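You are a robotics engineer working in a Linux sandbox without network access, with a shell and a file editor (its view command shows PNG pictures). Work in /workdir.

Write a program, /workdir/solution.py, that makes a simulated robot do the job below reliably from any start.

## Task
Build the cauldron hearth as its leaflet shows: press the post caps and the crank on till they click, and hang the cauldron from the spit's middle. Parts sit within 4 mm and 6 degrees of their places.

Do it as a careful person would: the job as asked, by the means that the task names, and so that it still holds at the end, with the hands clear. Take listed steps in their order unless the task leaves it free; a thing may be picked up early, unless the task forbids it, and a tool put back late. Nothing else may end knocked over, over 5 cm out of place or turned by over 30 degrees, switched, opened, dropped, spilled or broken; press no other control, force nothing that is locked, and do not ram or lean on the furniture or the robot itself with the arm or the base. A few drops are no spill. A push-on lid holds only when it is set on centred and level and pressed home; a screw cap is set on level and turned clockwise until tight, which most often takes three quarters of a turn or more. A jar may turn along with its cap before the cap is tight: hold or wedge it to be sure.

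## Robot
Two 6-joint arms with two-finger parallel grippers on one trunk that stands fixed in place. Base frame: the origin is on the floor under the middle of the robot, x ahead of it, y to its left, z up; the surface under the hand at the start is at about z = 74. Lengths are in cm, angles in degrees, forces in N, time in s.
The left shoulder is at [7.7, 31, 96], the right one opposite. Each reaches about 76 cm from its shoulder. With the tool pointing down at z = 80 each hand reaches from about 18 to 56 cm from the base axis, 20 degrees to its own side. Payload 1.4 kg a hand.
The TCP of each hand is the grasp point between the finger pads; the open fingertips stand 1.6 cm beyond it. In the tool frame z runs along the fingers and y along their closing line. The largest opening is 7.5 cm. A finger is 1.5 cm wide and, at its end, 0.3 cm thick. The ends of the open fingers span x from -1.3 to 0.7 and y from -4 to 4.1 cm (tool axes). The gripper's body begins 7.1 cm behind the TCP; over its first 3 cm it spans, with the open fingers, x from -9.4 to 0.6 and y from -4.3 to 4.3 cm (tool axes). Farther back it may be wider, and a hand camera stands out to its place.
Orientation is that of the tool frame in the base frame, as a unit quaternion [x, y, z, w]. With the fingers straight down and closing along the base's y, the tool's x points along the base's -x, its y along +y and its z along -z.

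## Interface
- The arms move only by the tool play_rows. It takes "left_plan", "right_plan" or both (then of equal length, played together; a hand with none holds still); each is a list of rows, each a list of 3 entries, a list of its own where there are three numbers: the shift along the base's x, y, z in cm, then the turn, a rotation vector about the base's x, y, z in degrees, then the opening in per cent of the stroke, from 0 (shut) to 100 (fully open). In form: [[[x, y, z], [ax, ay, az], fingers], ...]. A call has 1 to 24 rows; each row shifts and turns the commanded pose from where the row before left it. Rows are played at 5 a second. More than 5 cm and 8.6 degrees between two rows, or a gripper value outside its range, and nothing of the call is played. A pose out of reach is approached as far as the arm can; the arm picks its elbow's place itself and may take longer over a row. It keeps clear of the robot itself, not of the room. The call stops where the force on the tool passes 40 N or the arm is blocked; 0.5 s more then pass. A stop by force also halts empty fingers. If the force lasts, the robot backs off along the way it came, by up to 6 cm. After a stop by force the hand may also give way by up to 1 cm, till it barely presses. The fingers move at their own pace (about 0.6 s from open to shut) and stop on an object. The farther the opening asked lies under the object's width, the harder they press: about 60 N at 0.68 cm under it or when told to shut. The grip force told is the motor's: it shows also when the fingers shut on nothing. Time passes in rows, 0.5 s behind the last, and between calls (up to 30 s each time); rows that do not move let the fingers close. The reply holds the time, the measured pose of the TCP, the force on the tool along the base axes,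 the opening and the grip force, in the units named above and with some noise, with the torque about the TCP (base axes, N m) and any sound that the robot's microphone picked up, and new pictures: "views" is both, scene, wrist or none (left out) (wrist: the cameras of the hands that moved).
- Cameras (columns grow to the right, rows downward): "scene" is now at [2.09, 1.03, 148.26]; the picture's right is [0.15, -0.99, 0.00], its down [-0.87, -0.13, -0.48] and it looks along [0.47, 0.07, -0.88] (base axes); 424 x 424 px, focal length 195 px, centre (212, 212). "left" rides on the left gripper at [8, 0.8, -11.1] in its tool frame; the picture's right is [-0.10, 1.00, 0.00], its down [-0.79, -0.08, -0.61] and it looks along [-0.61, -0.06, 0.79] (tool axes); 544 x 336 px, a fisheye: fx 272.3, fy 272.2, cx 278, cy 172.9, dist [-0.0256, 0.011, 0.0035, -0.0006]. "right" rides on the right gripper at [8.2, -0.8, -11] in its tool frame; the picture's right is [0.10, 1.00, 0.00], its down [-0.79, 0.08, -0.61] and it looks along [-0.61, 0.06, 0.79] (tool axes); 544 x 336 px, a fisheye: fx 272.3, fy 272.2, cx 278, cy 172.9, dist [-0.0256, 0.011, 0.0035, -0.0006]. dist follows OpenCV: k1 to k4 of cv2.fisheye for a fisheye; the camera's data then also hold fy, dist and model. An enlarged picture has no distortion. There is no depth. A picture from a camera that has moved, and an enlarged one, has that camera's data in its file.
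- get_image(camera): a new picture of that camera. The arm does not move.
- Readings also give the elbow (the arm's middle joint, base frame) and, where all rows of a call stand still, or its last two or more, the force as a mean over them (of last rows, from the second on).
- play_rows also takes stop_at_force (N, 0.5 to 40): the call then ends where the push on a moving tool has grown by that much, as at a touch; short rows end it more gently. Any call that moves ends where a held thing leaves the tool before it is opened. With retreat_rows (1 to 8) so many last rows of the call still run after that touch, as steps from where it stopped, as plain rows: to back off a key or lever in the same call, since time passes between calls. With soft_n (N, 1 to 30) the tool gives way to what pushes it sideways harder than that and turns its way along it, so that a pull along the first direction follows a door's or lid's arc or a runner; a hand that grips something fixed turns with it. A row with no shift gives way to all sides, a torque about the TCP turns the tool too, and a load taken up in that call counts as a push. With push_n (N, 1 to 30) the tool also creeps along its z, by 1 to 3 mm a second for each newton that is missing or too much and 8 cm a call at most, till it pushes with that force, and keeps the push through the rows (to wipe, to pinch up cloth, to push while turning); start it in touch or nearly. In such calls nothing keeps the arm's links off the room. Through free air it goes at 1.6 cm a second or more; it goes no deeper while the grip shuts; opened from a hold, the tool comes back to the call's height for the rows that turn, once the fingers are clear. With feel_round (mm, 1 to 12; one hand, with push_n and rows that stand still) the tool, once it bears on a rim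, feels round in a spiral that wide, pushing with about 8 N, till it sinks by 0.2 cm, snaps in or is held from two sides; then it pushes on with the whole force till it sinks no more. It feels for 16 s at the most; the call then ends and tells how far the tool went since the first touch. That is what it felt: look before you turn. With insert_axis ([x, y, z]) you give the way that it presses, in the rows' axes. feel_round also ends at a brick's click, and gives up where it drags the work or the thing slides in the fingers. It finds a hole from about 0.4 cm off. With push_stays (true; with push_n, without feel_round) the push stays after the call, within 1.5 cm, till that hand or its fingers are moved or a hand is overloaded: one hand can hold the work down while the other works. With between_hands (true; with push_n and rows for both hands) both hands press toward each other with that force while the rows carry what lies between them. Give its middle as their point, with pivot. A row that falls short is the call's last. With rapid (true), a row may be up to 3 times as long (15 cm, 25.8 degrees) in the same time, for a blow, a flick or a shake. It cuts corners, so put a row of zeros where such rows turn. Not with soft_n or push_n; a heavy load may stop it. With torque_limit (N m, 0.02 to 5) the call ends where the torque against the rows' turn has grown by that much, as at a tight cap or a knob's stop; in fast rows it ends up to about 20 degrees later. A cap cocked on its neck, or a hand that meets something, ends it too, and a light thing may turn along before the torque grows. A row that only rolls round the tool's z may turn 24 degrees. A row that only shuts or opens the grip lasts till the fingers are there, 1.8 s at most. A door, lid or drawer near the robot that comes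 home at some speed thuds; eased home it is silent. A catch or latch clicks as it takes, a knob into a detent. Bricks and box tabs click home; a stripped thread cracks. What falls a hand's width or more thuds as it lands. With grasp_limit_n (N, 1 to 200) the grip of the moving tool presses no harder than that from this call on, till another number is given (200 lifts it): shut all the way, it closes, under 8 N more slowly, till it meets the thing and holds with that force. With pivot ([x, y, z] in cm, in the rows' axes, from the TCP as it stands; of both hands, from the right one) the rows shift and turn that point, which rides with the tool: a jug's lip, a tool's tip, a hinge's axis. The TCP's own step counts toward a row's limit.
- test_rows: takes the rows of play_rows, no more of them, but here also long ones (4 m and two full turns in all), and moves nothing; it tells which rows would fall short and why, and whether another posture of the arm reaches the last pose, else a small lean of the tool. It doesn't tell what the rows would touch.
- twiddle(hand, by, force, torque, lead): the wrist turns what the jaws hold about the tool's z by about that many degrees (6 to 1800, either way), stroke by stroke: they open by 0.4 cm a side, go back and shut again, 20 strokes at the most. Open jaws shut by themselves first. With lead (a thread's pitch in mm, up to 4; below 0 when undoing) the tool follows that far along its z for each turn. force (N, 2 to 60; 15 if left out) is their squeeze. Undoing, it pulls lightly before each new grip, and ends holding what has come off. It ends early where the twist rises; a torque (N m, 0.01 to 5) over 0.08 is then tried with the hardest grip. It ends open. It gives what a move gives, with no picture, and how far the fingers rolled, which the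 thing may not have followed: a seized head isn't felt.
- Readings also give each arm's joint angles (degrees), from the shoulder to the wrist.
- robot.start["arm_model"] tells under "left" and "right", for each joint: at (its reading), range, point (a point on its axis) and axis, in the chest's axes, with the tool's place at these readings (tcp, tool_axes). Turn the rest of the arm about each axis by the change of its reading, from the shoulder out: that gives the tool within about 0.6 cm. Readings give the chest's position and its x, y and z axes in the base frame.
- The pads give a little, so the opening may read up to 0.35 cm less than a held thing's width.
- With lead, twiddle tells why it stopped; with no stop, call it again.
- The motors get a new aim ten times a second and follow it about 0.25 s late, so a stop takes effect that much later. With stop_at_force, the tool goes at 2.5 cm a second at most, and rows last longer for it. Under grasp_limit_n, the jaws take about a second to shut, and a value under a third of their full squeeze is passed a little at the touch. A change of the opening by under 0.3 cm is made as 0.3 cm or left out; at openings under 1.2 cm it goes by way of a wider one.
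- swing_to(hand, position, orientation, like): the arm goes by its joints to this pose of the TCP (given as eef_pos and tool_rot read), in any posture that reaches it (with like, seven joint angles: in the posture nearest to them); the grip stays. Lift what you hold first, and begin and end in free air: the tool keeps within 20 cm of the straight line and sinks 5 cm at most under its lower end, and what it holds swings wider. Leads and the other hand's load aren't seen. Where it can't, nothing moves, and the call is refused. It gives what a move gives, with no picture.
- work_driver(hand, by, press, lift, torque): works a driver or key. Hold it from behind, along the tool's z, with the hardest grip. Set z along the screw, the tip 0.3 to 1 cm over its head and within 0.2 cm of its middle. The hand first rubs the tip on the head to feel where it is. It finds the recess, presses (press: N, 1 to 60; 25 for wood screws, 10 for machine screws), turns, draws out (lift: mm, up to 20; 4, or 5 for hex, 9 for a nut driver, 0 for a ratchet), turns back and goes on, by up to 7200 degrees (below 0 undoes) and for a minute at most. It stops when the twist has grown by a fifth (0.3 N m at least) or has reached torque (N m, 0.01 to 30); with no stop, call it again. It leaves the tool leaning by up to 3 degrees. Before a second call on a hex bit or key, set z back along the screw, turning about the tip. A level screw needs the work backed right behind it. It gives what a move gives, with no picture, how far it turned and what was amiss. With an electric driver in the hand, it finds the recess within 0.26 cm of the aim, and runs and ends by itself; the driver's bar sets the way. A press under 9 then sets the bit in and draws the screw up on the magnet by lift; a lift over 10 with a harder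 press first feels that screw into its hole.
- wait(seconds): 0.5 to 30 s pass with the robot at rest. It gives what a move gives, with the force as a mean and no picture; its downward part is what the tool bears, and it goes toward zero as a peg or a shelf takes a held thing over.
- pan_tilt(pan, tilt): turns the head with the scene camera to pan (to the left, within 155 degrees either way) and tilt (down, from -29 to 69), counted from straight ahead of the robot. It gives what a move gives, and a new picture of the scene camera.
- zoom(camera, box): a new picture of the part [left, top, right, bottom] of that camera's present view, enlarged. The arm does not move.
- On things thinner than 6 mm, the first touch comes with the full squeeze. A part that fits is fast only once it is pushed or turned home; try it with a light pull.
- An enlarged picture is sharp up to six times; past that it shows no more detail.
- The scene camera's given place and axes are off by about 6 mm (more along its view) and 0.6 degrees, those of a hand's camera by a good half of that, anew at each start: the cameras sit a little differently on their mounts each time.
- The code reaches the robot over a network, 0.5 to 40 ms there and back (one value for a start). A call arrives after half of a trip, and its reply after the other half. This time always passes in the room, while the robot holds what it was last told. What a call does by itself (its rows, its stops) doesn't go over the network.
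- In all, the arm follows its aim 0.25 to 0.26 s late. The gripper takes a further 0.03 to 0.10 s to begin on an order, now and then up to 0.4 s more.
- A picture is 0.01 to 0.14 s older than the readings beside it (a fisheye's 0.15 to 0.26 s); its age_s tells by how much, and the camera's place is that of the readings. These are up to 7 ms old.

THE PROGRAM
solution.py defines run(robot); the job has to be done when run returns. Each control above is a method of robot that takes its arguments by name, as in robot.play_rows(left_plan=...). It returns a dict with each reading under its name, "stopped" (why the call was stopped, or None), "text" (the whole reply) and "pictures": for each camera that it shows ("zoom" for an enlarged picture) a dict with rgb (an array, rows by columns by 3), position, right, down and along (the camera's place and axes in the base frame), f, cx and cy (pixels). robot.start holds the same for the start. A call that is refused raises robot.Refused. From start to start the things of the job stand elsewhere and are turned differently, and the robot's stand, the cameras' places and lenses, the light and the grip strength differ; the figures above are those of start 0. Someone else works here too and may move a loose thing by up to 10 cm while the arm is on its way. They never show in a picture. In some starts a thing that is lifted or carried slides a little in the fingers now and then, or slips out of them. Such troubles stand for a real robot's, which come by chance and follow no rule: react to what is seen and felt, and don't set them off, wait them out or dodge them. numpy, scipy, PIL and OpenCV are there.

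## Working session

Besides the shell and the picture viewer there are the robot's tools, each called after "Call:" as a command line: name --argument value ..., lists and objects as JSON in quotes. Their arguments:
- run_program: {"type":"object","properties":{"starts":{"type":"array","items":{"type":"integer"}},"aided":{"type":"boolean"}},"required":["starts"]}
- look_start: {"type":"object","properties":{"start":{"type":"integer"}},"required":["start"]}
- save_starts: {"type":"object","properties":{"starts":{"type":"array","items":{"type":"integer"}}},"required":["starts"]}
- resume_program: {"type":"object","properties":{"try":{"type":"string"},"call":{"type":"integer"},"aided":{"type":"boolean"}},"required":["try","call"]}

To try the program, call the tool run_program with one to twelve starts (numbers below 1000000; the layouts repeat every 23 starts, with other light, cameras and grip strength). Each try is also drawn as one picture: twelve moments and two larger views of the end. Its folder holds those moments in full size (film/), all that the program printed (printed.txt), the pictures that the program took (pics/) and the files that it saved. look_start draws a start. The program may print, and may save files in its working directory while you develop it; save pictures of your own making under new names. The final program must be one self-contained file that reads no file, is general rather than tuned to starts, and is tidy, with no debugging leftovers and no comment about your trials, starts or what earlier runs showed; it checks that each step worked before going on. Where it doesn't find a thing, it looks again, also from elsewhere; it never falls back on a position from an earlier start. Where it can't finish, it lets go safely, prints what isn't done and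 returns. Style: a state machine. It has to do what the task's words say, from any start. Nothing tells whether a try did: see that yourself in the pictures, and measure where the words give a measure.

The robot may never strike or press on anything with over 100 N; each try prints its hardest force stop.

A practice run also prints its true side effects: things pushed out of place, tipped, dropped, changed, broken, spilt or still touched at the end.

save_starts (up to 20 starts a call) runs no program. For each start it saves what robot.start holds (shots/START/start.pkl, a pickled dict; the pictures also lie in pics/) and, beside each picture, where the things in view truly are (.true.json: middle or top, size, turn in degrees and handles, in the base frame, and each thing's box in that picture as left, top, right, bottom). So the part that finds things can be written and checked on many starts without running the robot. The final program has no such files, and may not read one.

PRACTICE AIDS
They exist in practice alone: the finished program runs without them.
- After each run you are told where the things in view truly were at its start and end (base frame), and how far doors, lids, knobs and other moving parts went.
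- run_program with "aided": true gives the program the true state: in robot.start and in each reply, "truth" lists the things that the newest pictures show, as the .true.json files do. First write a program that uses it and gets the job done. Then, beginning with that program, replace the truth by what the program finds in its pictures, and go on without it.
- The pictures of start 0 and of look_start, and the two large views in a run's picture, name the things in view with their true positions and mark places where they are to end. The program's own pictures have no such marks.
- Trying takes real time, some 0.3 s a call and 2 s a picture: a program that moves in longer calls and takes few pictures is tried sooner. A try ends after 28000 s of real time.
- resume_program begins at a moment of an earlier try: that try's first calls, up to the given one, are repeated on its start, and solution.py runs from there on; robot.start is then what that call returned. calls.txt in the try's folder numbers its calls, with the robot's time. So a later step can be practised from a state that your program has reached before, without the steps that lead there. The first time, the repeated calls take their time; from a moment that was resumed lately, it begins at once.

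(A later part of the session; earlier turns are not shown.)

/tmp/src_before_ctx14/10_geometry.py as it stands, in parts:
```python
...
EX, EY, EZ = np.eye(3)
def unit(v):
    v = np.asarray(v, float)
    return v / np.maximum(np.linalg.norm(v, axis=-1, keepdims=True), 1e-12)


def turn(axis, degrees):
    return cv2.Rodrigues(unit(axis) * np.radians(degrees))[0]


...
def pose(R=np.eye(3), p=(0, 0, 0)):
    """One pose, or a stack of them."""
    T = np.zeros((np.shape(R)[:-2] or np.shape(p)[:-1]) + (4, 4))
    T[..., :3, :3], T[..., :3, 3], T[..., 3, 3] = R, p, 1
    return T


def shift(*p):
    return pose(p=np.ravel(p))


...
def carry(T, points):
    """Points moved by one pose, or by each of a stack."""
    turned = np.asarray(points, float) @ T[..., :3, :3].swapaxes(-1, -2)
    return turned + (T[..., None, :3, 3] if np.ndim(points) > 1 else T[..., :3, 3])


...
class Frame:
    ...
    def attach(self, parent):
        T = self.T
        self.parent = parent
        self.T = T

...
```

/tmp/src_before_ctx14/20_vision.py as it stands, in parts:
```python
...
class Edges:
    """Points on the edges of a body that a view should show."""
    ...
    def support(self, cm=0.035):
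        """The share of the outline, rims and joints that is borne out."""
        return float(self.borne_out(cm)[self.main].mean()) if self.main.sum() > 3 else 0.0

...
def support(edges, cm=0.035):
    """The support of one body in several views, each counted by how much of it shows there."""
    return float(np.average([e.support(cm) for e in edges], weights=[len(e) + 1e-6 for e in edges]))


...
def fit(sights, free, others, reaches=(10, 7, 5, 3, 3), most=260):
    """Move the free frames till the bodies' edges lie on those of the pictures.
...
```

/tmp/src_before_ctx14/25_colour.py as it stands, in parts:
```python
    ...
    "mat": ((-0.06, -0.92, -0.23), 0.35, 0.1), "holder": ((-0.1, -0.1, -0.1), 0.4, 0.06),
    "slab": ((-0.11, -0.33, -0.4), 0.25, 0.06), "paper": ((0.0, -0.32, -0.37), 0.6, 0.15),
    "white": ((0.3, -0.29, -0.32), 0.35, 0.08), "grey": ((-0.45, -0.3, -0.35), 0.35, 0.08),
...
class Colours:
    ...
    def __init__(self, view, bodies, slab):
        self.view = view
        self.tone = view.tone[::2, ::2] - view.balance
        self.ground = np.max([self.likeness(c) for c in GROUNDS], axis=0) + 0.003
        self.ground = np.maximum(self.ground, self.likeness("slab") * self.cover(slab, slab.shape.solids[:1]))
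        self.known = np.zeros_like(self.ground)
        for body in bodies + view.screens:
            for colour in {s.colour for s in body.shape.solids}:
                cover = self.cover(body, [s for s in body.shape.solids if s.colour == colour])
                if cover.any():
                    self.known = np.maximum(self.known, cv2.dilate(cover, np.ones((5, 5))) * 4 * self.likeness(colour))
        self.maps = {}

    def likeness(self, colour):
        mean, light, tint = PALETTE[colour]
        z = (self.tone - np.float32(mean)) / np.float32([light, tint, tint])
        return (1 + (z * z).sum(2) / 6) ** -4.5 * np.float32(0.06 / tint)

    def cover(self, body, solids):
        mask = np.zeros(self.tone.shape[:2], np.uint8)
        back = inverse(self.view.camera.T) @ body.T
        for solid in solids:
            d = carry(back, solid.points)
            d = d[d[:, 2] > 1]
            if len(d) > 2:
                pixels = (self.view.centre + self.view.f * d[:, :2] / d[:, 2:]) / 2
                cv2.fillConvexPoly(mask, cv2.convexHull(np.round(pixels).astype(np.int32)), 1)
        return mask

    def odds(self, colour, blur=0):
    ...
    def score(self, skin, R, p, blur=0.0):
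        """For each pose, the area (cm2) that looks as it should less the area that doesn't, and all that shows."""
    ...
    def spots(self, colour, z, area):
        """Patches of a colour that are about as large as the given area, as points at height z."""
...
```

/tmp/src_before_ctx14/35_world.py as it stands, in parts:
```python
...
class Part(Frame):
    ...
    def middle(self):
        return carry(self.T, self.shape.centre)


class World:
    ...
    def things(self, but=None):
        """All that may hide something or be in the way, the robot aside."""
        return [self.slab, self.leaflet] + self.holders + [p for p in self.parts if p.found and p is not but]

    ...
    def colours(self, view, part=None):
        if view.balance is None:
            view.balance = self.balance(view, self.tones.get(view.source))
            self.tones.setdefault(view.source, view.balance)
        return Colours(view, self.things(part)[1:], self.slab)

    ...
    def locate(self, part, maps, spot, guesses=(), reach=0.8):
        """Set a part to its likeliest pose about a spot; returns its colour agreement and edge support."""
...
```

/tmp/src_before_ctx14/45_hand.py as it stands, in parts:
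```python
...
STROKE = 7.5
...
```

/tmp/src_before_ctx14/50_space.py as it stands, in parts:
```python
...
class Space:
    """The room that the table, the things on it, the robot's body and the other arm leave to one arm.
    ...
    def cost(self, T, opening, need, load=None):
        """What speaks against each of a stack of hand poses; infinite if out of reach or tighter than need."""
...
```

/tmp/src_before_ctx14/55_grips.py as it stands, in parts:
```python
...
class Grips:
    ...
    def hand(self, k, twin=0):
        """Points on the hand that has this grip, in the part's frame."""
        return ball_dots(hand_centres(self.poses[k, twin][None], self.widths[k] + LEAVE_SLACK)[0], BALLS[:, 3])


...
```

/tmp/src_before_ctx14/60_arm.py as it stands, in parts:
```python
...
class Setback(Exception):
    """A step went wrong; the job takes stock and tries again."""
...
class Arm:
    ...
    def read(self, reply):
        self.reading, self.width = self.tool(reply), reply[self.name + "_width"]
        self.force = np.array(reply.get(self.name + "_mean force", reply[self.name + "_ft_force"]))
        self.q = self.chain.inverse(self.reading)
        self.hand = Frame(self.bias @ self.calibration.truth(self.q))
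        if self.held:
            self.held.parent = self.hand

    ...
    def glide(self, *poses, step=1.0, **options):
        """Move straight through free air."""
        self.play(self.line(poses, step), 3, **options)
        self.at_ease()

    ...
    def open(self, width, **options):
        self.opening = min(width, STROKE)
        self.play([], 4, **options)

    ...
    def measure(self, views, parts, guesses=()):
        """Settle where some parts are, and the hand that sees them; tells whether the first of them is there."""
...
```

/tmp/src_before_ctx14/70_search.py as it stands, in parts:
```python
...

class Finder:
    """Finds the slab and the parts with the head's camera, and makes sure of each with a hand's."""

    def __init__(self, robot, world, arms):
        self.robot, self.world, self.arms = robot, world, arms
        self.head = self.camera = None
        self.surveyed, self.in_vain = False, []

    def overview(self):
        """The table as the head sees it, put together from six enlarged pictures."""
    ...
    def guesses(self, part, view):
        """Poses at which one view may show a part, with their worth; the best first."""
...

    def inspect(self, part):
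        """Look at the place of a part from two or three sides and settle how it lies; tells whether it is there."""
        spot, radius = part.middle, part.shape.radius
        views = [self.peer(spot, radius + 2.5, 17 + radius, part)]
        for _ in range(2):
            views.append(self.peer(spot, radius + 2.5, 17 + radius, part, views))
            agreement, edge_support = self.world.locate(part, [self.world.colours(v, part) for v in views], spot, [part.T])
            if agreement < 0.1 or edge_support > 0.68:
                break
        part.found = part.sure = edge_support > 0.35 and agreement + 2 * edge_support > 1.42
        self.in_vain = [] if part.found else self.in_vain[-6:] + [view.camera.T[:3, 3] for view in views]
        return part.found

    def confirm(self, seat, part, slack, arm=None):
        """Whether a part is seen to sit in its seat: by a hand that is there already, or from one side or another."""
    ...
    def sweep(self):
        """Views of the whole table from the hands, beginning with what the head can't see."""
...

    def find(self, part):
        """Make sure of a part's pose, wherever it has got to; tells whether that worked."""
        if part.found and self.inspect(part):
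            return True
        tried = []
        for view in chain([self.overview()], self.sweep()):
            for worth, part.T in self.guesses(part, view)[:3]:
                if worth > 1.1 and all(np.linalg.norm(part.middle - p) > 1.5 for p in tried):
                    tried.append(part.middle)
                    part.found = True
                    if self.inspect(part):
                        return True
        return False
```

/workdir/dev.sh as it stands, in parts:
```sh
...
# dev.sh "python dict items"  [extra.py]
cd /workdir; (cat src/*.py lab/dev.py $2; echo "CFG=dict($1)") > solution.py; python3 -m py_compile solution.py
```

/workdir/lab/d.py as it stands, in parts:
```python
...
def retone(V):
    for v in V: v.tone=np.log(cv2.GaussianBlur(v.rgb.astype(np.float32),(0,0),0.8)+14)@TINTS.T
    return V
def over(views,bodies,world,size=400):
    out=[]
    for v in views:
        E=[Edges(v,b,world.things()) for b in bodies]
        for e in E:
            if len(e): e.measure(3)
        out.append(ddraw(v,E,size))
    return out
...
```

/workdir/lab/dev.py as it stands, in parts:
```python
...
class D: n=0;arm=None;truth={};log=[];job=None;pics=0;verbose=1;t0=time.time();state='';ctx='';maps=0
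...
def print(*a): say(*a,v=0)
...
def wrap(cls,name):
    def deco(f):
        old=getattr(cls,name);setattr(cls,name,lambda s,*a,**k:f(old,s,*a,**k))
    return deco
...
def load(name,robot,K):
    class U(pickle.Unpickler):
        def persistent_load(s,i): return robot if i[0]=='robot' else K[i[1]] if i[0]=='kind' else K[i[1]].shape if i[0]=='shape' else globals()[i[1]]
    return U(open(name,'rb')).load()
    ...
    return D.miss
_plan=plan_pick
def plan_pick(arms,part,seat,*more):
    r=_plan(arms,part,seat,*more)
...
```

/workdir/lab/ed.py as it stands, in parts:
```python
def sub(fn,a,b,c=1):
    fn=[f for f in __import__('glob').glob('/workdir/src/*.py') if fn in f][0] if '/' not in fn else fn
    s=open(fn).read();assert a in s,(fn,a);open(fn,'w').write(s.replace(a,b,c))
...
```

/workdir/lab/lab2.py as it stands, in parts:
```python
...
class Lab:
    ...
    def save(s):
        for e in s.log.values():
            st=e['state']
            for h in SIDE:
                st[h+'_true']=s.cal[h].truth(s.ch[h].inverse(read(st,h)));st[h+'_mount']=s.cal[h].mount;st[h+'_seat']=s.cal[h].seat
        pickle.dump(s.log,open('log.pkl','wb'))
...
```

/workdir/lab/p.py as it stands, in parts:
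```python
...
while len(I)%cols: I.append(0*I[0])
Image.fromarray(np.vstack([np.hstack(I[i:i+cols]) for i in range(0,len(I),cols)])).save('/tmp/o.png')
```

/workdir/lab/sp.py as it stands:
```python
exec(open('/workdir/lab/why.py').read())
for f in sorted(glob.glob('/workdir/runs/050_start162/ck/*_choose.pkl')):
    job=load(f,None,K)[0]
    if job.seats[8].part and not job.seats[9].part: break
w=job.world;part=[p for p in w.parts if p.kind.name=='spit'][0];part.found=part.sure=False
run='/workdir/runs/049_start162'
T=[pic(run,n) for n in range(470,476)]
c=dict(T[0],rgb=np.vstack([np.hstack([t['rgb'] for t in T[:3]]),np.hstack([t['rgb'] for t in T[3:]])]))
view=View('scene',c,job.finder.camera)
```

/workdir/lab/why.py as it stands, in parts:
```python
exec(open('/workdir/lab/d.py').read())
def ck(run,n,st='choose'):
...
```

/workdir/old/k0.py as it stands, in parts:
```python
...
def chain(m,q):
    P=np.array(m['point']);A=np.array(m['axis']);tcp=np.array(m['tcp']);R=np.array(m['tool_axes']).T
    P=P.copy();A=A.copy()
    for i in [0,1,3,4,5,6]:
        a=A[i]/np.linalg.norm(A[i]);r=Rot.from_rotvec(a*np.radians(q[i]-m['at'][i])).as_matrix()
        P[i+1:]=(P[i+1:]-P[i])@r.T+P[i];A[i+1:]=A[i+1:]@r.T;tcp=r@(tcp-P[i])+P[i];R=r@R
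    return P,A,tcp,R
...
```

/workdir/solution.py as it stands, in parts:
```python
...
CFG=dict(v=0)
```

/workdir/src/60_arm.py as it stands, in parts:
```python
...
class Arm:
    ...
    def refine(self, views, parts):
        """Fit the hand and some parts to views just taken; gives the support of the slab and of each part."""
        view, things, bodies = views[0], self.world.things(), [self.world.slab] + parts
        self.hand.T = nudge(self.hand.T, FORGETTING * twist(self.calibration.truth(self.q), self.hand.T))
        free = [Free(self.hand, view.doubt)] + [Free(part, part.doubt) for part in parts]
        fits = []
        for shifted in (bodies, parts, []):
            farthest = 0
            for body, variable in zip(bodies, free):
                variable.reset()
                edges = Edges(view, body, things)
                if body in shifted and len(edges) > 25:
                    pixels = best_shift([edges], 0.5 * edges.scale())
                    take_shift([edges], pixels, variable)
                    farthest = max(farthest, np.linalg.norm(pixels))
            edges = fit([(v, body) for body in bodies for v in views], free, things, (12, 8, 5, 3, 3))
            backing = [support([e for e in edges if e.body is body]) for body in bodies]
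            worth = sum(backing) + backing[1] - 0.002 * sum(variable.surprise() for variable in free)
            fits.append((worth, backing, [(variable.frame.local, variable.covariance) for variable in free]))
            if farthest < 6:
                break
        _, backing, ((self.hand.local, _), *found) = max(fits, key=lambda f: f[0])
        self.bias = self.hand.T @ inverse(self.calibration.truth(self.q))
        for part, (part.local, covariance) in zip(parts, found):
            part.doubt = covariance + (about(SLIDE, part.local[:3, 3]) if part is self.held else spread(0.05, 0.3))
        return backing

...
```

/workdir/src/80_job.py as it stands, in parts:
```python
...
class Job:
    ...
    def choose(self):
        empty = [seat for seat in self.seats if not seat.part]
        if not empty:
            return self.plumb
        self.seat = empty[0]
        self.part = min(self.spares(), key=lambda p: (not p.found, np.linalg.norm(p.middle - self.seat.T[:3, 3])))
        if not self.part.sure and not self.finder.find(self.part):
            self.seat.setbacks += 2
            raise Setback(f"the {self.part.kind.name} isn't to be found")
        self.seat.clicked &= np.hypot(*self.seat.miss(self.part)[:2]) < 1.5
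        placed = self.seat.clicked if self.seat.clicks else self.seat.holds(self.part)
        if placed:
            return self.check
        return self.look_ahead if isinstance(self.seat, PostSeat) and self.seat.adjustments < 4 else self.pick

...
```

```bash
cd /workdir && python3 - <<'E'
exec(open('lab/ed.py').read())
sub('25_','''"slab": ((-0.11, -0.33, -0.4), 0.25, 0.06), "paper"''','''"slab": ((-0.11, -0.33, -0.4), 0.25, 0.06), "flank": ((-1.0, -0.2, -0.29), 0.35, 0.08),
    "paper"''')
sub('25_','''        self.ground = np.maximum(self.ground, self.likeness("slab") * self.cover(slab, slab.shape.solids[:1]))
''','''        block = slab.shape.solids[0].points
        top, whole = self.cover(slab, [block[block[:, 2] > -1]]), self.cover(slab, [block])
        flanks = cv2.dilate(whole & ~top, np.ones((3, 3)))
        self.ground = np.max([self.ground, self.likeness("slab") * whole, self.likeness("flank") * flanks], axis=0)
''')
sub('25_','[s for s in body.shape.solids if s.colour == colour]','[s.points for s in body.shape.solids if s.colour == colour]')
sub('25_','''    def cover(self, body, solids):
''','''    def cover(self, body, hulls):
''')
sub('25_','''        for solid in solids:
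            d = carry(back, solid.points)
''','''        for points in hulls:
            d = carry(back, points)
''')
E
sed -n 3,14p src/25_colour.py; python3 - <<'E'
exec(open('/workdir/lab/sp.py').read())
col=w.colours(view,part)
for s in w.spots(part,col)[:4]:
    r=w.locate(part,[col],s);print(s.round(1),np.array(r),part.middle.round(1),part.T[:3,2].round(2))
import re,collections
G=collections.defaultdict(list)
for f in sorted(glob.glob('/workdir/runs/0[345]*/full.txt')):
    if int(f.split('/')[-2][:3])<34: continue
    for l in open(f):
        m=re.match(r'(\d+) inspect (.*?) (True|False) \[(.*?)\] \[(.*?)\] e \[(.*?)\]',l)
        if m:
            a,s=map(float,m[4].split());e=np.linalg.norm(list(map(float,m[6].split())))
            if m[3]=='True' and e>1: print('false',f.split('/')[-2],m[1],m[2],a,s,round(e,1))
            if e<1: G[m[2]].append((a,s,a+2*s))
for k,v in G.items(): print(k,len(v),np.percentile(v,(0,5,50),axis=0).T.ravel())
E
```

```text
# Tone of each material as against the board's, then its spread in brightness and in tint.
PALETTE = {
    "board": ((0.0, 0.0, 0.0), 0.4, 0.06), "table": ((0.2, -0.13, -0.09), 0.4, 0.055),
    "mat": ((-0.06, -0.92, -0.23), 0.35, 0.1), "holder": ((-0.1, -0.1, -0.1), 0.4, 0.06),
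    "slab": ((-0.11, -0.33, -0.4), 0.25, 0.06), "flank": ((-1.0, -0.2, -0.29), 0.35, 0.08),
    "paper": ((0.0, -0.32, -0.37), 0.6, 0.15),
    "white": ((0.3, -0.29, -0.32), 0.35, 0.08), "grey": ((-0.45, -0.3, -0.35), 0.35, 0.08),
    "black": ((-0.95, -0.3, -0.38), 0.35, 0.11), "steel": ((-0.1, -0.27, -0.33), 0.6, 0.11),
    "brass": ((-0.38, 0.05, 0.48), 0.45, 0.18), "copper": ((-0.43, 0.46, 0.13), 0.4, 0.14),
    "red": ((-0.42, 0.95, -0.22), 0.45, 0.26), "orange": ((-0.22, 0.58, 0.5), 0.4, 0.22),
    "bark": ((-0.55, -0.01, -0.18), 0.3, 0.07), "wood": ((-0.62, 0.25, 0.05), 0.35, 0.1),
    "brew": ((-0.36, -1.29, 1.05), 0.4, 0.3)}
0 [44.6 -30. 76.] [0.42 0.52] [45.3 -29.8 75.7] [-0.99 -0.13 -0.01]
0 [41.2 23.2 76.] [0. 0.] [45.3 -29.8 75.7] [-0.99 -0.13 -0.01]
0 [43.2 3.6 76.] [0. 0.] [45.3 -29.8 75.7] [-0.99 -0.13 -0.01]
0 [43. -11.7 76.] [0. 0.] [45.3 -29.8 75.7] [-0.99 -0.13 -0.01]
0 false 037_start116 163 flame 0.22 0.73 1.80
0 false 038_start122 196 log 0.10 0.58 8.30
0 false 038_start122 269 log 0.10 0.57 9.30
0 false 038_start122 1131 log 0.14 0.56 11.60
0 toadstool 56 [0.27 0.33 0.57 0.8 0.84 0.89 1.93 2.1 2.31]
0 pumpkin 64 [-0.37 -0.31 0.73 0.14 0.17 0.84 -0.05 -0. 2.43]
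0 flame 55 [0.42 0.49 0.64 0.91 0.92 0.93 2.26 2.32 2.5]
0 cauldron 63 [0.45 0.46 0.6 0.59 0.82 0.84 1.65 2.15 2.29]
0 cap 141 [0.28 0.42 0.63 0.41 0.76 0.87 1.3 2. 2.37]
0 ring 55 [0.61 0.66 0.81 0.76 0.8 0.84 2.24 2.31 2.47]
0 crank 20 [0.36 0.53 0.75 0.73 0.78 0.85 1.82 2.22 2.45]
0 post 4 [0.44 0.44 0.47 0.69 0.71 0.85 1.86 1.9 2.15]
0 little gear 25 [0.07 0.09 0.19 0.4 0.41 0.87 0.98 1.05 1.89]
0 log 15 [0.1 0.11 0.15 0. 0. 0. 0.1 0.11 0.15]
0 big gear 1 [0.82 0.82 0.82 0.87 0.87 0.87 2.56 2.56 2.56]
```

```bash
cd /workdir && python3 - <<'E'
exec(open('lab/ed.py').read())
sub('70_','''    def inspect(self, part):
        """Look at the place of a part from two or three sides and settle how it lies; tells whether it is there."""
''','''    def inspect(self, part):
        """Look at the place of a part from two or three sides and settle how it lies; tells how well it fits, if at all."""
''')
sub('70_','''        return part.found

    def confirm''','''        return part.found * (0.25 * agreement + edge_support)

    def confirm''')
s=open('src/70_search.py').read()
i=s.index('    def find(self, part):')
s=s[:i]+'''    def find(self, part, enough=0.75):
        """Make sure of a part's pose, wherever it has got to; tells whether that worked.

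        A fit that isn't good enough counts only if the next view leads to no better one."""
        fits, tried = [], []

        def is_here():
            fits.append((self.inspect(part), part.T, part.doubt))
            return fits[-1][0] > enough

        if part.found and is_here():
            return True
        for view in chain([self.overview()], self.sweep()):
            for worth, part.T in self.guesses(part, view)[:3]:
                if worth > 1.1 and all(np.linalg.norm(part.middle - p) > 1.5 for p in tried):
                    tried.append(part.middle)
                    part.found = True
                    if is_here():
                        return True
            if any(fit[0] for fit in fits):
                _, part.T, part.doubt = max(fits, key=lambda fit: fit[0])
                part.found = part.sure = True
                return True
        return False


'''
s=s.replace("any(fit[0] for fit in fits)","any(f[0] for f in fits)").replace("key=lambda fit: fit[0]","key=lambda f: f[0]")
open('src/70_search.py','w').write(s)
sub('80_','''not self.finder.find(self.part):
            self.seat.setbacks += 2''','''not self.finder.find(self.part, np.inf if self.seat.setbacks % 4 == 3 else GOOD_FIT):
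            self.seat.setbacks += 2''')
sub('70_','enough=0.75','enough=GOOD_FIT')
sub('70_','''class Finder:''','''GOOD_FIT = 0.75


class Finder:''')
sub('80_','''        if not self.part.sure and not self.finder.find(self.part, np.inf if self.seat.setbacks % 4 == 3 else GOOD_FIT):
''','''        wary = self.seat.setbacks % 4 == 3
        if not self.part.sure and not self.finder.find(self.part, np.inf if wary else GOOD_FIT):
''')
d=open('lab/dev.py').read()
d=d.replace("_plan=plan_pick\n",'''D.dropped=set()
@wrap(Job,'lift')
def _(old,s,arm):
    old(s,arm);i=s.seats.index(s.seat)
    if i in CFG.get('drop',()) and i not in D.dropped and s.part.kind is s.seat.kind:
        D.dropped.add(i);g=np.random.default_rng(int(arm.q[0]*1000)%9999+i)
        to=unit((s.seat.T[:3,3]-s.part.middle)*(1,1,0))
        try:
            T=shift(to*g.uniform(0,4)+EZ*g.uniform(0.5,3))@arm.hand.T@pose(turn(unit(g.normal(size=3)),g.uniform(0,12)))
            if np.isfinite(Space(arm,alone=True,lenient=True).cost(T[None],arm.width,.3,arm.load())[0]): arm.glide(T)
        except Setback: pass
        arm.held.attach(s.world.slab);arm.held=None;s.part.found=s.part.sure=False
        arm.open(min(STROKE,arm.width+1.5))
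        raise Setback('TEST DROP '+s.part.kind.name)
_plan=plan_pick
''')
open('lab/dev.py','w').write(d)
E
grep -n "say('inspect'" lab/dev.py | cut -c1-60; ./dev.sh "v=0,drop=(0,2,5,7,9,10,12,14)" && echo ok
```

```text
87:    D.keep=[];r=old(s,part);say('inspect',part.kind.name,
ok
```

Call:
run_program --starts '[173,175,177]' --aided true

```text
start 173: the program ran to its end; ended at 2577 s after 1226 calls; force stops 0; side effects: none; picture: runs/051_start173/film.png
truly, at the start (base frame, cm): flame light middle [38.1, 24.1, 76.8], turned 6.0 degrees; fire ring middle [36.9, 44.5, 74.7], turned 144.0 degrees; forked post middle [51.1, 32.0, 83.0], turned -90.0 degrees; forked post middle [51.1, 26.2, 83.0], turned 0.0 degrees; spit bar middle [39.8, -28.0, 76.5], turned -90.0 degrees; big spit gear middle [50.3, -21.9, 77.4], turned 180.0 degrees; little spit gear middle [50.3, -16.4, 76.6], turned 180.0 degrees; hook cauldron middle [50.3, 20.0, 79.9], turned -70.0 degrees; fire log middle [29.5, 11.5, 75.6], turned 177.0 degrees; fire log middle [29.5, 2.0, 75.6], turned 177.0 degrees; fire log middle [29.5, -7.5, 75.6], turned 177.0 degrees; little pumpkin middle [32.7, -15.5, 77.2], turned -94.0 degrees; little toadstool middle [34.4, -21.6, 77.4], turned -176.0 degrees; post cap middle [57.8, 37.0, 75.1], turned 82.0 degrees; post cap middle [56.2, 12.3, 75.7], turned -133.0 degrees; spit crank middle [42.2, -19.0, 75.7], turned 0.0 degrees
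truly, at the end (base frame, cm): flame light middle [46.1, 1.9, 78.4], turned -26.0 degrees; fire ring middle [46.2, 1.9, 77.8], turned 165.0 degrees; forked post middle [46.2, 9.5, 83.6], turned -90.0 degrees; forked post middle [46.1, -5.5, 83.6], turned -90.0 degrees; spit bar middle [39.3, -28.0, 76.5], turned 91.0 degrees; big spit gear middle [50.3, -21.9, 77.4], turned 180.0 degrees; little spit gear middle [50.3, -16.4, 76.6], turned 180.0 degrees; hook cauldron middle [50.3, 20.0, 79.9], turned -70.0 degrees; fire log middle [39.0, 8.5, 78.9], turned 54.0 degrees; fire log middle [39.7, 8.4, 77.8], turned 33.0 degrees; fire log middle [38.2, 8.6, 77.8], turned 0.0 degrees; little pumpkin middle [38.9, -7.0, 77.8], turned -39.0 degrees; little toadstool middle [38.6, -1.0, 78.0], turned 171.0 degrees; post cap middle [57.8, 37.0, 75.1], turned 82.0 degrees; post cap middle [56.3, 12.3, 75.7], turned -133.0 degrees; spit crank middle [42.2, -19.0, 75.7], turned 0.0 degrees
130 setback: TEST DROP flame
221 setback: TEST DROP log
348 setback: TEST DROP toadstool
447 setback: TEST DROP post
570 setback: the fingers missed the post
630 setback: TEST DROP spit
779 setback: the spit isn't to be found
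905 setback: the spit isn't to be found
1052 setback: the spit isn't to be found
1192 setback: a pose is out of reach
1215 setback: the fingers missed the spit
1226 not done: spit, cap, cap, big gear, little gear, crank, cauldron

start 175: the program ran to its end; ended at 2471 s after 1284 calls; force stops 0; side effects: none; picture: runs/051_start175/film.png
truly, at the start (base frame, cm): flame light middle [45.1, 22.8, 76.8], turned 126.0 degrees; fire ring middle [41.2, 47.2, 74.7], turned 80.0 degrees; forked post middle [61.1, 37.0, 83.0], turned -90.0 degrees; forked post middle [61.1, 31.2, 83.0], turned 0.0 degrees; spit bar middle [49.8, -23.0, 76.5], turned -90.0 degrees; big spit gear middle [60.3, -16.9, 77.4], turned 180.0 degrees; little spit gear middle [60.3, -11.4, 76.6], turned 180.0 degrees; hook cauldron middle [60.3, 25.0, 79.9], turned -70.0 degrees; fire log middle [39.5, 16.5, 75.6], turned 177.0 degrees; fire log middle [39.5, 7.0, 75.6], turned 177.0 degrees; fire log middle [39.5, -2.5, 75.6], turned 177.0 degrees; little pumpkin middle [51.1, -8.6, 77.2], turned 166.0 degrees; little toadstool middle [45.7, -14.9, 77.4], turned -115.0 degrees; post cap middle [65.8, 45.9, 75.1], turned 27.0 degrees; post cap middle [45.7, 31.3, 76.0], turned 29.0 degrees; spit crank middle [52.2, -14.0, 75.7], turned 0.0 degrees
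truly, at the end (base frame, cm): flame light middle [56.1, 7.0, 78.4], turned 156.0 degrees; fire ring middle [56.0, 7.0, 77.8], turned -44.0 degrees; forked post middle [56.1, 14.6, 83.6], turned -90.0 degrees; forked post middle [56.1, -0.5, 83.6], turned 90.0 degrees; spit bar middle [56.1, 6.7, 90.1], turned 18.0 degrees; big spit gear middle [56.1, -2.0, 90.0], turned -180.0 degrees; little spit gear middle [56.1, -2.8, 90.0], turned -180.0 degrees; hook cauldron middle [56.1, 7.2, 85.9], turned -90.0 degrees; fire log middle [48.9, 13.5, 78.9], turned 107.0 degrees; fire log middle [49.6, 13.5, 77.8], turned 0.0 degrees; fire log middle [48.1, 13.4, 77.8], turned 0.0 degrees; little pumpkin middle [48.9, -2.0, 77.8], turned 173.0 degrees; little toadstool middle [48.5, 4.1, 78.0], turned -90.0 degrees; post cap middle [56.1, 14.6, 91.9], turned 89.0 degrees; post cap middle [56.1, -0.5, 91.9], turned 90.0 degrees; spit crank middle [56.1, -5.3, 88.7], turned 178.0 degrees
95 setback: TEST DROP flame
187 setback: TEST DROP log
313 setback: TEST DROP toadstool
402 setback: TEST DROP post
527 setback: the spit isn't where it was
571 setback: TEST DROP spit
783 setback: TEST DROP cap
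945 setback: TEST DROP big gear
1084 setback: TEST DROP crank
1284 the hearth is built

start 177: the program ran to its end; ended at 2035 s after 1120 calls; force stops 0; side effects: none; picture: runs/051_start177/film.png
truly, at the start (base frame, cm): flame light middle [38.3, 15.6, 76.8], turned 180.0 degrees; fire ring middle [46.2, 36.6, 74.7], turned 179.0 degrees; forked post middle [56.1, 27.0, 83.0], turned -90.0 degrees; forked post middle [56.1, 21.2, 83.0], turned 0.0 degrees; spit bar middle [44.8, -33.0, 76.5], turned -90.0 degrees; big spit gear middle [55.3, -26.9, 77.4], turned 180.0 degrees; hook cauldron middle [41.6, 21.5, 79.9], turned 92.0 degrees; fire log middle [34.5, 6.5, 75.6], turned 177.0 degrees; fire log middle [34.5, -3.0, 75.6], turned 177.0 degrees; fire log middle [34.5, -12.5, 75.6], turned 177.0 degrees; little pumpkin middle [41.3, -22.4, 77.2], turned 66.0 degrees; little toadstool middle [38.1, -28.5, 77.4], turned -10.0 degrees; post cap middle [32.7, 34.5, 75.1], turned -2.0 degrees; post cap middle [58.9, -3.2, 76.0], turned -25.0 degrees; spit crank middle [47.2, -24.0, 75.7], turned 0.0 degrees; cauldron hearth board middle [45.3, -3.0, 75.4], turned -90.0 degrees
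truly, at the end (base frame, cm): flame light middle [51.0, -3.0, 78.4], turned 108.0 degrees; fire ring middle [51.1, -3.1, 77.8], turned -150.0 degrees; forked post middle [51.1, 4.6, 83.6], turned -90.0 degrees; forked post middle [51.1, -10.5, 83.6], turned 90.0 degrees; spit bar middle [51.1, -3.3, 90.1], turned 180.0 degrees; big spit gear middle [51.1, -12.0, 90.0], turned 0.0 degrees; little spit gear middle [51.1, -12.8, 90.0], turned 180.0 degrees; hook cauldron middle [51.1, -2.8, 85.9], turned -90.0 degrees; fire log middle [43.9, 3.5, 78.9], turned 117.0 degrees; fire log middle [44.6, 3.4, 77.8], turned 0.0 degrees; fire log middle [43.1, 3.5, 77.8], turned 0.0 degrees; little pumpkin middle [43.9, -12.0, 77.8], turned 82.0 degrees; little toadstool middle [43.5, -6.0, 78.0], turned -107.0 degrees; post cap middle [51.1, 4.6, 91.9], turned -90.0 degrees; post cap middle [51.1, -10.5, 91.9], turned -91.0 degrees; spit crank middle [51.1, -15.3, 88.7], turned 1.0 degrees
97 setback: TEST DROP flame
197 setback: TEST DROP log
321 setback: TEST DROP toadstool
341 setback: the spit isn't where it was
353 setback: stopped in row 4 (right hand): the force on the tool changed by as much as was asked; the commanded pose now lies on the row's line, as far along as the tool got
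475 setback: TEST DROP post
593 setback: TEST DROP spit
686 setback: TEST DROP cap
811 setback: TEST DROP big gear
916 setback: TEST DROP crank
1120 the hearth is built
```

```bash
cd /workdir && awk '$1>=630 && $1<=700' runs/051_start173/full.txt | grep -E "guess|inspect|setback" | cut -c1-110 | head -22; echo; grep -h "inspect spit" runs/051_start173/full.txt | cut -c1-100 | tail -7; for s in 175 177; do echo $s; grep -h -E "inspect (spit|post|big|crank|log)|TEST" runs/051_start$s/full.txt | cut -c1-100|tail -16; done
```

```text
630 setback: TEST DROP spit
650 guess spit [0.46 0.48] [38.3 -28.2 76.8]
650 guess spit [0. 0.] [38.3 -28.2 76.8]
650 guess spit [0. 0.] [38.3 -28.2 76.8]
650 guess spit [0. 0.] [38.3 -28.2 76.8]
656 inspect spit 0.00 [0.23 0.54] [38.7 -28.6 76.3] e [-0.18 -0.2 -0.2] tilt 89.8/90 ray 0.7%
665 guess spit [0.23 0.16] [47. -14.2 77.4]
665 guess spit [0.25 0.17] [39. 8. 77.9]
665 guess spit [0. 0.] [39. 8. 77.9]
665 guess spit [0.25 0.17] [38.3 3.9 78.2]
665 guess spit [0.24 0.17] [38.5 8.2 77.7]
670 guess spit [0. 0.] [38.5 8.2 77.7]
670 guess spit [0.13 0.23] [38. -1.2 77.7]
670 guess spit [0.2 0.41] [36.6 5.6 85.8]
670 guess spit [0. 0.] [36.6 5.6 85.8]
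672 guess spit [0.39 0.39] [35.7 4.8 88.]
672 guess spit [0. 0.] [35.7 4.8 88.]
677 inspect spit 0.00 [-0.1 0.4] [35.8 4.9 86.1] e [-3.12 33.31 9.55] tilt 133.7/90 ray 40.2%
681 guess spit [0.15 0.14] [47.7 16.9 79.7]
684 guess spit [0.08 0.26] [46.7 -5.4 77.7]
684 guess spit [0.2 0.25] [43.6 -30.3 83.8]
684 guess spit [0.15 0.48] [57.3 -12.4 79.6]

1044 inspect spit 0.00 [0.17 0.34] [34.6 -2.5 87.] e [-4.35 25.9 10.46] tilt 27.0/90 ray 28.2%
1073 inspect spit 0.00 [0.24 0.51] [38.7 -28.5 76.4] e [-0.18 -0.07 -0.13] tilt 90.0/90 ray 0.6%
1098 inspect spit 0.00 [-0.06 0.34] [38.7 3.3 84.3] e [-0.19 31.77 7.8] tilt 126.2/90 ray 38.3%
1142 inspect spit 0.00 [0.4 0.17] [40. -7.9 81.6] e [1.12 20.55 5.12] tilt 110.0/90 ray 34.6%
1146 inspect spit -0.00 [-0.86 0.17] [45.6 -35.6 77.9] e [6.71 -7.21 1.42] tilt 70.8/90 ray 20.8%
1168 inspect spit 0.00 [0.21 0.13] [46.4 -8.4 77.7] e [7.48 20. 1.21] tilt 85.5/90 ray 9.1%
1186 inspect spit 0.55 [0.73 0.37] [36.3 1.1 77.6] e [-2.61 29.53 1.11] tilt 89.1/90 ray 45.9%
175
450 inspect post 1.00 [0.66 0.84] [70.5 34. 75.4] e [-0.17 0.16 0.29] tilt 92.6/93 ray -0.9%
543 inspect spit 0.73 [0.43 0.63] [49.5 -22.9 76.6] e [-0.33 -0.32 0.11] tilt 90.8/90 ray 0.1%
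557 inspect spit 0.77 [0.45 0.66] [49.6 -22.8 76.4] e [-0.23 -0.26 -0.13] tilt 90.5/90 ray 0.2%
571 setback: TEST DROP spit
591 inspect spit 0.00 [-0.01 0.39] [46.2 -19.3 75.2] e [-4.3 -0.3 -0.38] tilt 90.1/91 ray -1.5%
610 inspect spit 0.00 [0.24 0.52] [52.2 -19.6 75.4] e [1.71 -0.51 -0.22] tilt 89.7/91 ray 1.6%
647 inspect spit 0.00 [0.82 0.06] [64.1 -37.8 75.7] e [13.59 -18.78 0.14] tilt 83.4/91 ray 22.0%
651 inspect spit 0.00 [-0.05 0.26] [55.1 -24.3 81.9] e [4.65 -5.24 6.27] tilt 131.1/91 ray 5.0%
668 inspect spit 0.70 [0.32 0.62] [50.3 -19.4 75.3] e [-0.12 -0.31 -0.29] tilt 90.1/91 ray 0.4%
783 setback: TEST DROP cap
930 inspect big gear 1.00 [0.74 0.82] [39.7 4.7 77.6] e [-0.11 0.07 0.08] tilt 90.0/90 ray -0.3%
945 setback: TEST DROP big gear
966 inspect big gear 1.01 [0.76 0.82] [38.9 5.7 75.3] e [-0.24 -0.07 0. ] tilt 0.5/0 ray 0.7%
1071 inspect crank 1.05 [0.77 0.85] [39.5 -3.6 75.6] e [-0.39 -0.11 -0.11] tilt 89.5/90 ray 1.1%
1084 setback: TEST DROP crank
1103 inspect crank 1.07 [0.71 0.89] [40. -3.8 75.6] e [-0.22 0.01 -0.07] tilt 90.6/90 ray -0.1%
177
97 setback: TEST DROP flame
197 setback: TEST DROP log
280 inspect log 0.97 [0.72 0.79] [37.8 4.6 75.7] e [-0.2 0.06 0.08] tilt 90.4/90 ray -0.1%
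321 setback: TEST DROP toadstool
475 setback: TEST DROP post
521 inspect post 1.03 [0.54 0.9] [47.3 18.4 75.8] e [-0.07 0.06 -0.07] tilt 89.9/90 ray 0.1%
581 inspect spit 0.77 [0.38 0.68] [44.5 13.6 75.5] e [-0.04 0.08 -0.13] tilt 89.7/91 ray 0.2%
593 setback: TEST DROP spit
617 inspect spit 0.69 [0.41 0.59] [46.7 18. 75.5] e [-0.04 0.16 -0.08] tilt 90.0/91 ray 0.2%
686 setback: TEST DROP cap
811 setback: TEST DROP big gear
833 inspect big gear 1.02 [0.77 0.83] [52.5 -30.4 75.9] e [-0.11 -0.02 0.03] tilt 13.8/166 ray -0.2%
916 setback: TEST DROP crank
938 inspect crank 1.01 [0.73 0.83] [48.7 -20.8 75.6] e [-0.1 0.02 -0.08] tilt 90.5/90 ray -0.1%
```

```bash
cd /workdir && cat > /tmp/a.py <<'E'
exec(open('/workdir/lab/d.py').read())
I=[]
for r,n in (('051_start173',656),('051_start175',610)):
    w,part,V,spot,t,off=load('/workdir/runs/%s/loc/%04d.pkl'%(r,n),None,K);retone(V)
    I+=over(V,[part],w,330)[:3]
    for v in V:
        c=w.colours(v,part);e=Edges(v,part,w.things());e.measure(3);a,wh=c.score(part.kind.skin,part.T[None,:3,:3],part.T[None,:3,3])
        print(n,v.size,'f',round(v.f),'agree %.2f'%(a/wh)[0],'edges',len(e),e.own,'support %.2f'%e.support())
    o=c.odds('steel');I.append(cv2.resize(np.repeat((127+127*o).astype(np.uint8)[...,None],3,2),(330,330)))
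I=[cv2.resize(i,(330,330)) for i in I]
Image.fromarray(np.vstack([np.hstack(I[:4]),np.hstack(I[4:8])])).save('/tmp/o.png')
E
python3 /tmp/a.py
```

```text
0 656 [544 544] f 471 agree 0.24 edges 198 224 support 0.48
0 656 [544 544] f 470 agree 0.02 edges 222 233 support 0.41
0 656 [544 544] f 471 agree 0.19 edges 215 229 support 0.34
0 610 [544 544] f 471 agree 0.25 edges 191 205 support 0.54
0 610 [544 544] f 470 agree 0.24 edges 215 231 support 0.48
0 610 [544 544] f 466 agree 0.27 edges 225 238 support 0.47
```

View /tmp/o.png

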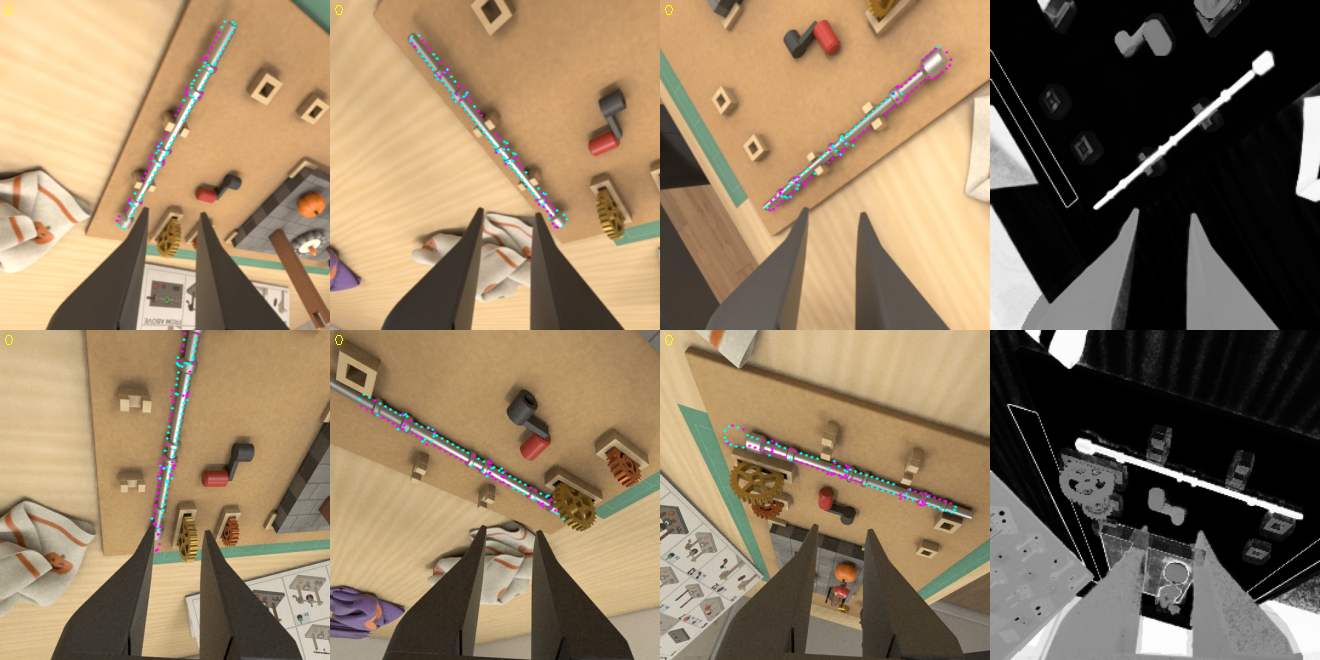

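```bash
cd /workdir && sed -n '/^class Edges/,/^def best_shift/p' src/20_vision.py; sed -n '/def look/,/def refine/p' src/60_arm.py | head -24
```

```text
class Edges:
    """Points on the edges of a body that a view should show."""

    def __init__(self, view, body, others, most=260):
        self.view, self.body = view, body
        shape, T = body.shape, body.T
        e = shape.edges
        eye = carry(inverse(T), view.camera.T[:3, 3])
        facing = (unit(eye - e[:, 0])[:, None] * e[:, 2:]).sum(2)
        contour = (facing[:, 0] > 0) != (facing[:, 1] > 0)
        drawn = shape.sharp | (shape.kind != OUTLINE)
        chosen = np.flatnonzero(contour | (drawn & (facing.min(1) > 0.15)))
        ends = view.project(carry(T, e[chosen, :2]))
        length = np.linalg.norm(ends[:, 1] - ends[:, 0], axis=1)
        length *= view.holds(ends, -60).any(1) & (length < 900)
        total = np.cumsum(length)
        self.step = max(3.0, length.sum() / most)
        at = np.arange(self.step / 2, length.sum(), self.step)
        k = np.minimum(np.searchsorted(total, at), len(total) - 1)
        part = ((total[k] - at) / length[k])[:, None]
        index = chosen[k]
        points = e[index, 0] * part + e[index, 1] * (1 - part)
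        sight = unit(points - eye)
        outward = unit(e[index, 2] + e[index, 3])
        across = unit(np.cross(sight, e[index, 1] - e[index, 0]))
        across *= np.where(contour[index] & ((across * outward).sum(1) < 0), -1, 1)[:, None]
        smooth = contour[index] & ~shape.sharp[index]
        across[smooth] = unit(outward - sight * (outward * sight).sum(1, keepdims=True))[smooth]
        world = carry(T, points)
        keep = view.holds(view.project(world), 3)
        keep[keep] = ~shape.blocks(eye, points[keep])
        self.own = int(keep.sum())
        keep[keep] = ~view.hidden(world[keep], [b for b in others if b is not body])
        self.points, self.across = points[keep], across[keep]
        self.kind, self.contour = shape.kind[index][keep], contour[index][keep]
        self.main = self.contour | (self.kind != OUTLINE)
        self.place()

    def __len__(self):
        return len(self.points)

    def place(self):
        """Project the points and the directions across their edges."""
        T = self.body.T
        self.world = carry(T, self.points)
        self.pixels = self.view.project(self.world)
        along = np.cross(self.across @ T[:3, :3].T, unit(self.world - self.view.camera.T[:3, 3]))
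        self.tangent = unit(self.view.project(self.world + 0.01 * along) - self.pixels)
        normal = self.tangent[:, ::-1] * [1, -1]
        outward = self.view.project(self.world + 0.01 * self.across @ T[:3, :3].T) - self.pixels
        self.normal = normal * np.sign((normal * outward).sum(1, keepdims=True))

    def profile(self, pixels, reach, image=None):
        """The picture, pixel by pixel across each point's edge."""
        steps = np.arange(-reach, reach + 1)[None, :, None, None]
        side = np.array([-1.5, 0, 1.5])[None, None, :, None]
        grid = pixels[:, None, None] + steps * self.normal[:, None, None] + side * self.tangent[:, None, None]
        return self.view.sample(grid, image).mean(2)

    def steepest(self, pixels):
        """How far from these pixels the light changes fastest."""
        light, steps = self.profile(pixels, 3, self.view.light), np.arange(-2.5, 3)
        change = (light[:, 5] - light[:, 1]) / (light.mean(1) + 0.003) ** 2
        slope = np.maximum((np.diff(light, axis=1) * change[:, None]).sum(2), 0) ** 2 * np.exp(-steps ** 2 / 24)
        return slope @ steps / (slope.sum(1) + 1e-12)

    def response(self, pixels, reach):
        """How much the picture looks like each point's edge, pixel by pixel across it."""
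        tone = self.profile(pixels, reach + 4)
        out = np.linalg.norm(tone[:, 5:-3] - tone[:, 3:-5], axis=2)
        joint = self.kind == JOINT
        if joint.any():
            grey = tone[joint, :, 0]
            middle = (grey[:, 3:-5] + 2 * grey[:, 4:-4] + grey[:, 5:-3]) / 4
            sides = (grey[:, :-8] + grey[:, 1:-7] + grey[:, 7:-1] + grey[:, 8:]) / 4
            out[joint] = 1.5 * np.maximum(sides - middle, 0)
        return out

    def measure(self, reach):
        """Pick for each point the likeliest edge within reach; note where and how clear it is."""
        r = self.response(self.pixels, reach + 1)
        mid = r[:, 1:-1]
        peak = (mid >= r[:, :-2]) & (mid > r[:, 2:])
        steps = np.arange(-reach, reach + 1)
        worth = peak * mid / (mid + 0.2) * np.exp(-0.5 * (steps / (0.6 * reach)) ** 2)
        k = worth.argmax(1)
        i = np.arange(len(k))
        a, b, c = r[i, k], r[i, k + 1], r[i, k + 2]
        offset = steps[k] + np.clip(0.5 * (a - c) / np.minimum(a - 2 * b + c, -1e-6), -0.5, 0.5)
        offset += self.steepest(self.pixels + offset[:, None] * self.normal) * (self.kind != JOINT)
        self.found = self.pixels + offset[:, None] * self.normal
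        self.clear = np.clip((b - 0.035) / 0.09, 0, 1) * (worth[i, k] > 0)
        self.weight = self.clear * worth[i, k] / (worth.sum(1) + 1e-6) * np.where(self.main, 1.0, 0.4)

    def miss(self):
        return ((self.pixels - self.found) * self.normal).sum(1)

    def pull(self):
        """How each point's miss grows as the point moves in the room."""
        C = self.view.camera.T
        d = carry(inverse(C), self.world)
        n = self.normal
        g = np.c_[n, -(n * d[:, :2]).sum(1) / d[:, 2]] * (self.view.f / d[:, 2:])
        return g @ C[:3, :3].T

    def scale(self):
        """Pixels to the centimetre where the points are."""
        return self.view.f / np.linalg.norm(self.world.mean(0) - self.view.camera.T[:3, 3])

    def borne_out(self, cm=0.035):
        """How well each point lies on an edge of the picture, give or take so much."""
        return self.clear * np.exp(-0.5 * (self.miss() / max(1.3, cm * self.scale())) ** 2)

    def support(self, cm=0.035):
        """The share of the outline, rims and joints that is borne out."""
        return float(self.borne_out(cm)[self.main].mean()) if self.main.sum() > 3 else 0.0

    def evidence(self, flip):
        """Of the edges that a flip of the body would take elsewhere, the length borne out less that which isn't."""
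        telltale = self.main & (np.abs(self.body.shape.distance(carry(flip, self.points), 0.3)) > 0.15)
        return (self.borne_out()[telltale] - 0.55).sum() * self.step / self.scale()


def support(edges, cm=0.035):
    """The support of one body in several views, each counted by how much of it shows there."""
    return float(np.average([e.support(cm) for e in edges], weights=[len(e) + 1e-6 for e in edges]))


class Free:
    """A frame that a fit may move, with the covariance (in its parent's axes) that it has beforehand."""

    def __init__(self, frame, covariance):
        self.frame, self.mean, self.covariance = frame, frame.local.copy(), covariance
        self.axes = np.kron(np.eye(2), np.eye(3) if frame.parent is None else frame.parent.T[:3, :3])
        self.prior = np.linalg.inv(self.axes @ covariance @ self.axes.T)

    def centre(self):
        return self.mean if self.frame.parent is None else self.frame.parent.T @ self.mean

    def reset(self):
        self.frame.local = self.mean.copy()

    def surprise(self):
        """The square of how many standard deviations it has been moved."""
        x = twist(self.frame.T, self.centre())
        return x @ self.prior @ x


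def fit(sights, free, others, reaches=(10, 7, 5, 3, 3), most=260):
    """Move the free frames till the bodies' edges lie on those of the pictures.

    sights are (view, body) pairs; others are the bodies that may stand in front.
    Returns the edges of each sight; each Free gets the covariance that is left."""
    size = 6 * len(free)
    edges = []
    for reach in reaches:
        edges = [Edges(view, body, others, most) for view, body in sights]
        seen = [e for e in edges if len(e)]
        for e in seen:
            e.measure(reach)
        for _ in range(3 if free else 0):
            H, b = np.zeros((size, size)), np.zeros(size)
            for i, v in enumerate(free):
                s = slice(6 * i, 6 * i + 6)
                H[s, s] = v.prior
                b[s] = v.prior @ twist(v.frame.T, v.centre())
            for e in seen:
                miss, pull = e.miss(), e.pull()
                J = np.zeros((len(e), size))
                for i, v in enumerate(free):
                    sign = int(e.body.rides_on(v.frame)) - int(e.view.camera.rides_on(v.frame))
                    if sign:
                        J[:, 6 * i:6 * i + 6] = sign * np.c_[pull, np.cross(e.world - v.frame.T[:3, 3], pull)]
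                noise = 0.5 + 0.25 * reach
                w = e.weight / (1 + (miss / (0.2 + 0.3 * reach)) ** 2) ** 2 / noise ** 2 * min(1, e.step / 8)
                swelling = e.contour * np.linalg.norm(pull, axis=1) * OUTLINE_DOUBT
                shared = w * swelling / np.sqrt(1 + w @ swelling ** 2)
                H += (J.T * w) @ J - np.outer(shared @ J, shared @ J)
                b += J.T @ (w * miss) - (shared @ J) * (shared @ miss)
            C = np.linalg.inv(H)
            x = -C @ b
            for i, v in enumerate(free):
                s = slice(6 * i, 6 * i + 6)
                v.frame.T, v.covariance = nudge(v.frame.T, x[s]), v.axes.T @ C[s, s] @ v.axes
            for e in seen:
                e.place()
    return edges


def best_shift(edges, reach):
    def look(self, point, radius):
        """An enlarged picture of what lies within a radius of a point."""
        camera = Frame(self.calibration.mount, self.hand)
        x, y, z = d = carry(inverse(camera.T), point)
        f, off_axis = self.lens["f"], max(np.hypot(x, y), 1e-6)
        centre = np.array([self.lens["cx"], self.lens["cy"]]) + f * np.arctan2(off_axis, z) * d[:2] / off_axis
        half = int(np.clip(f * np.arctan2(radius, np.linalg.norm(d)), 50, 160))
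        left, top = np.clip(centre, half, self.frame_size - half).astype(int) - half
        box = [int(v) for v in (left, top, left + 2 * half, top + 2 * half)]
        picture = self.robot.zoom(camera=self.name, box=box)["pictures"]["zoom"]
        view = View(self.name, picture, camera, self.screens(0.1) + self.other.screens(0.4))
        view.doubt = self.calibration.doubt(self.q)
        return view

    def viewpoints(self, point, distances, margin, but=()):
        """Poses from which the camera sees a point, the camera's places, and what speaks against each."""
        eye = self.calibration.mount[:3, 3]
        T = np.vstack([pose(GLANCES, point - GLANCES @ (eye + d * PAST_FINGERS)) for d in distances])
        space, eyes = Space(self, alone=True, floor=self.world.headroom()), carry(T, eye)
        cost = space.cost(T, self.width, margin, self.load())
        live = np.isfinite(cost)
        cost[live] += 12 * Space(self, but, alone=True).screened(eyes[live], point, 1.5)
        cost[live] += np.abs(self.calibration.posture(T[live]) - self.q).max(1) / 100
        return T, eyes, cost + np.repeat(distances, len(GLANCES)) / 4
```

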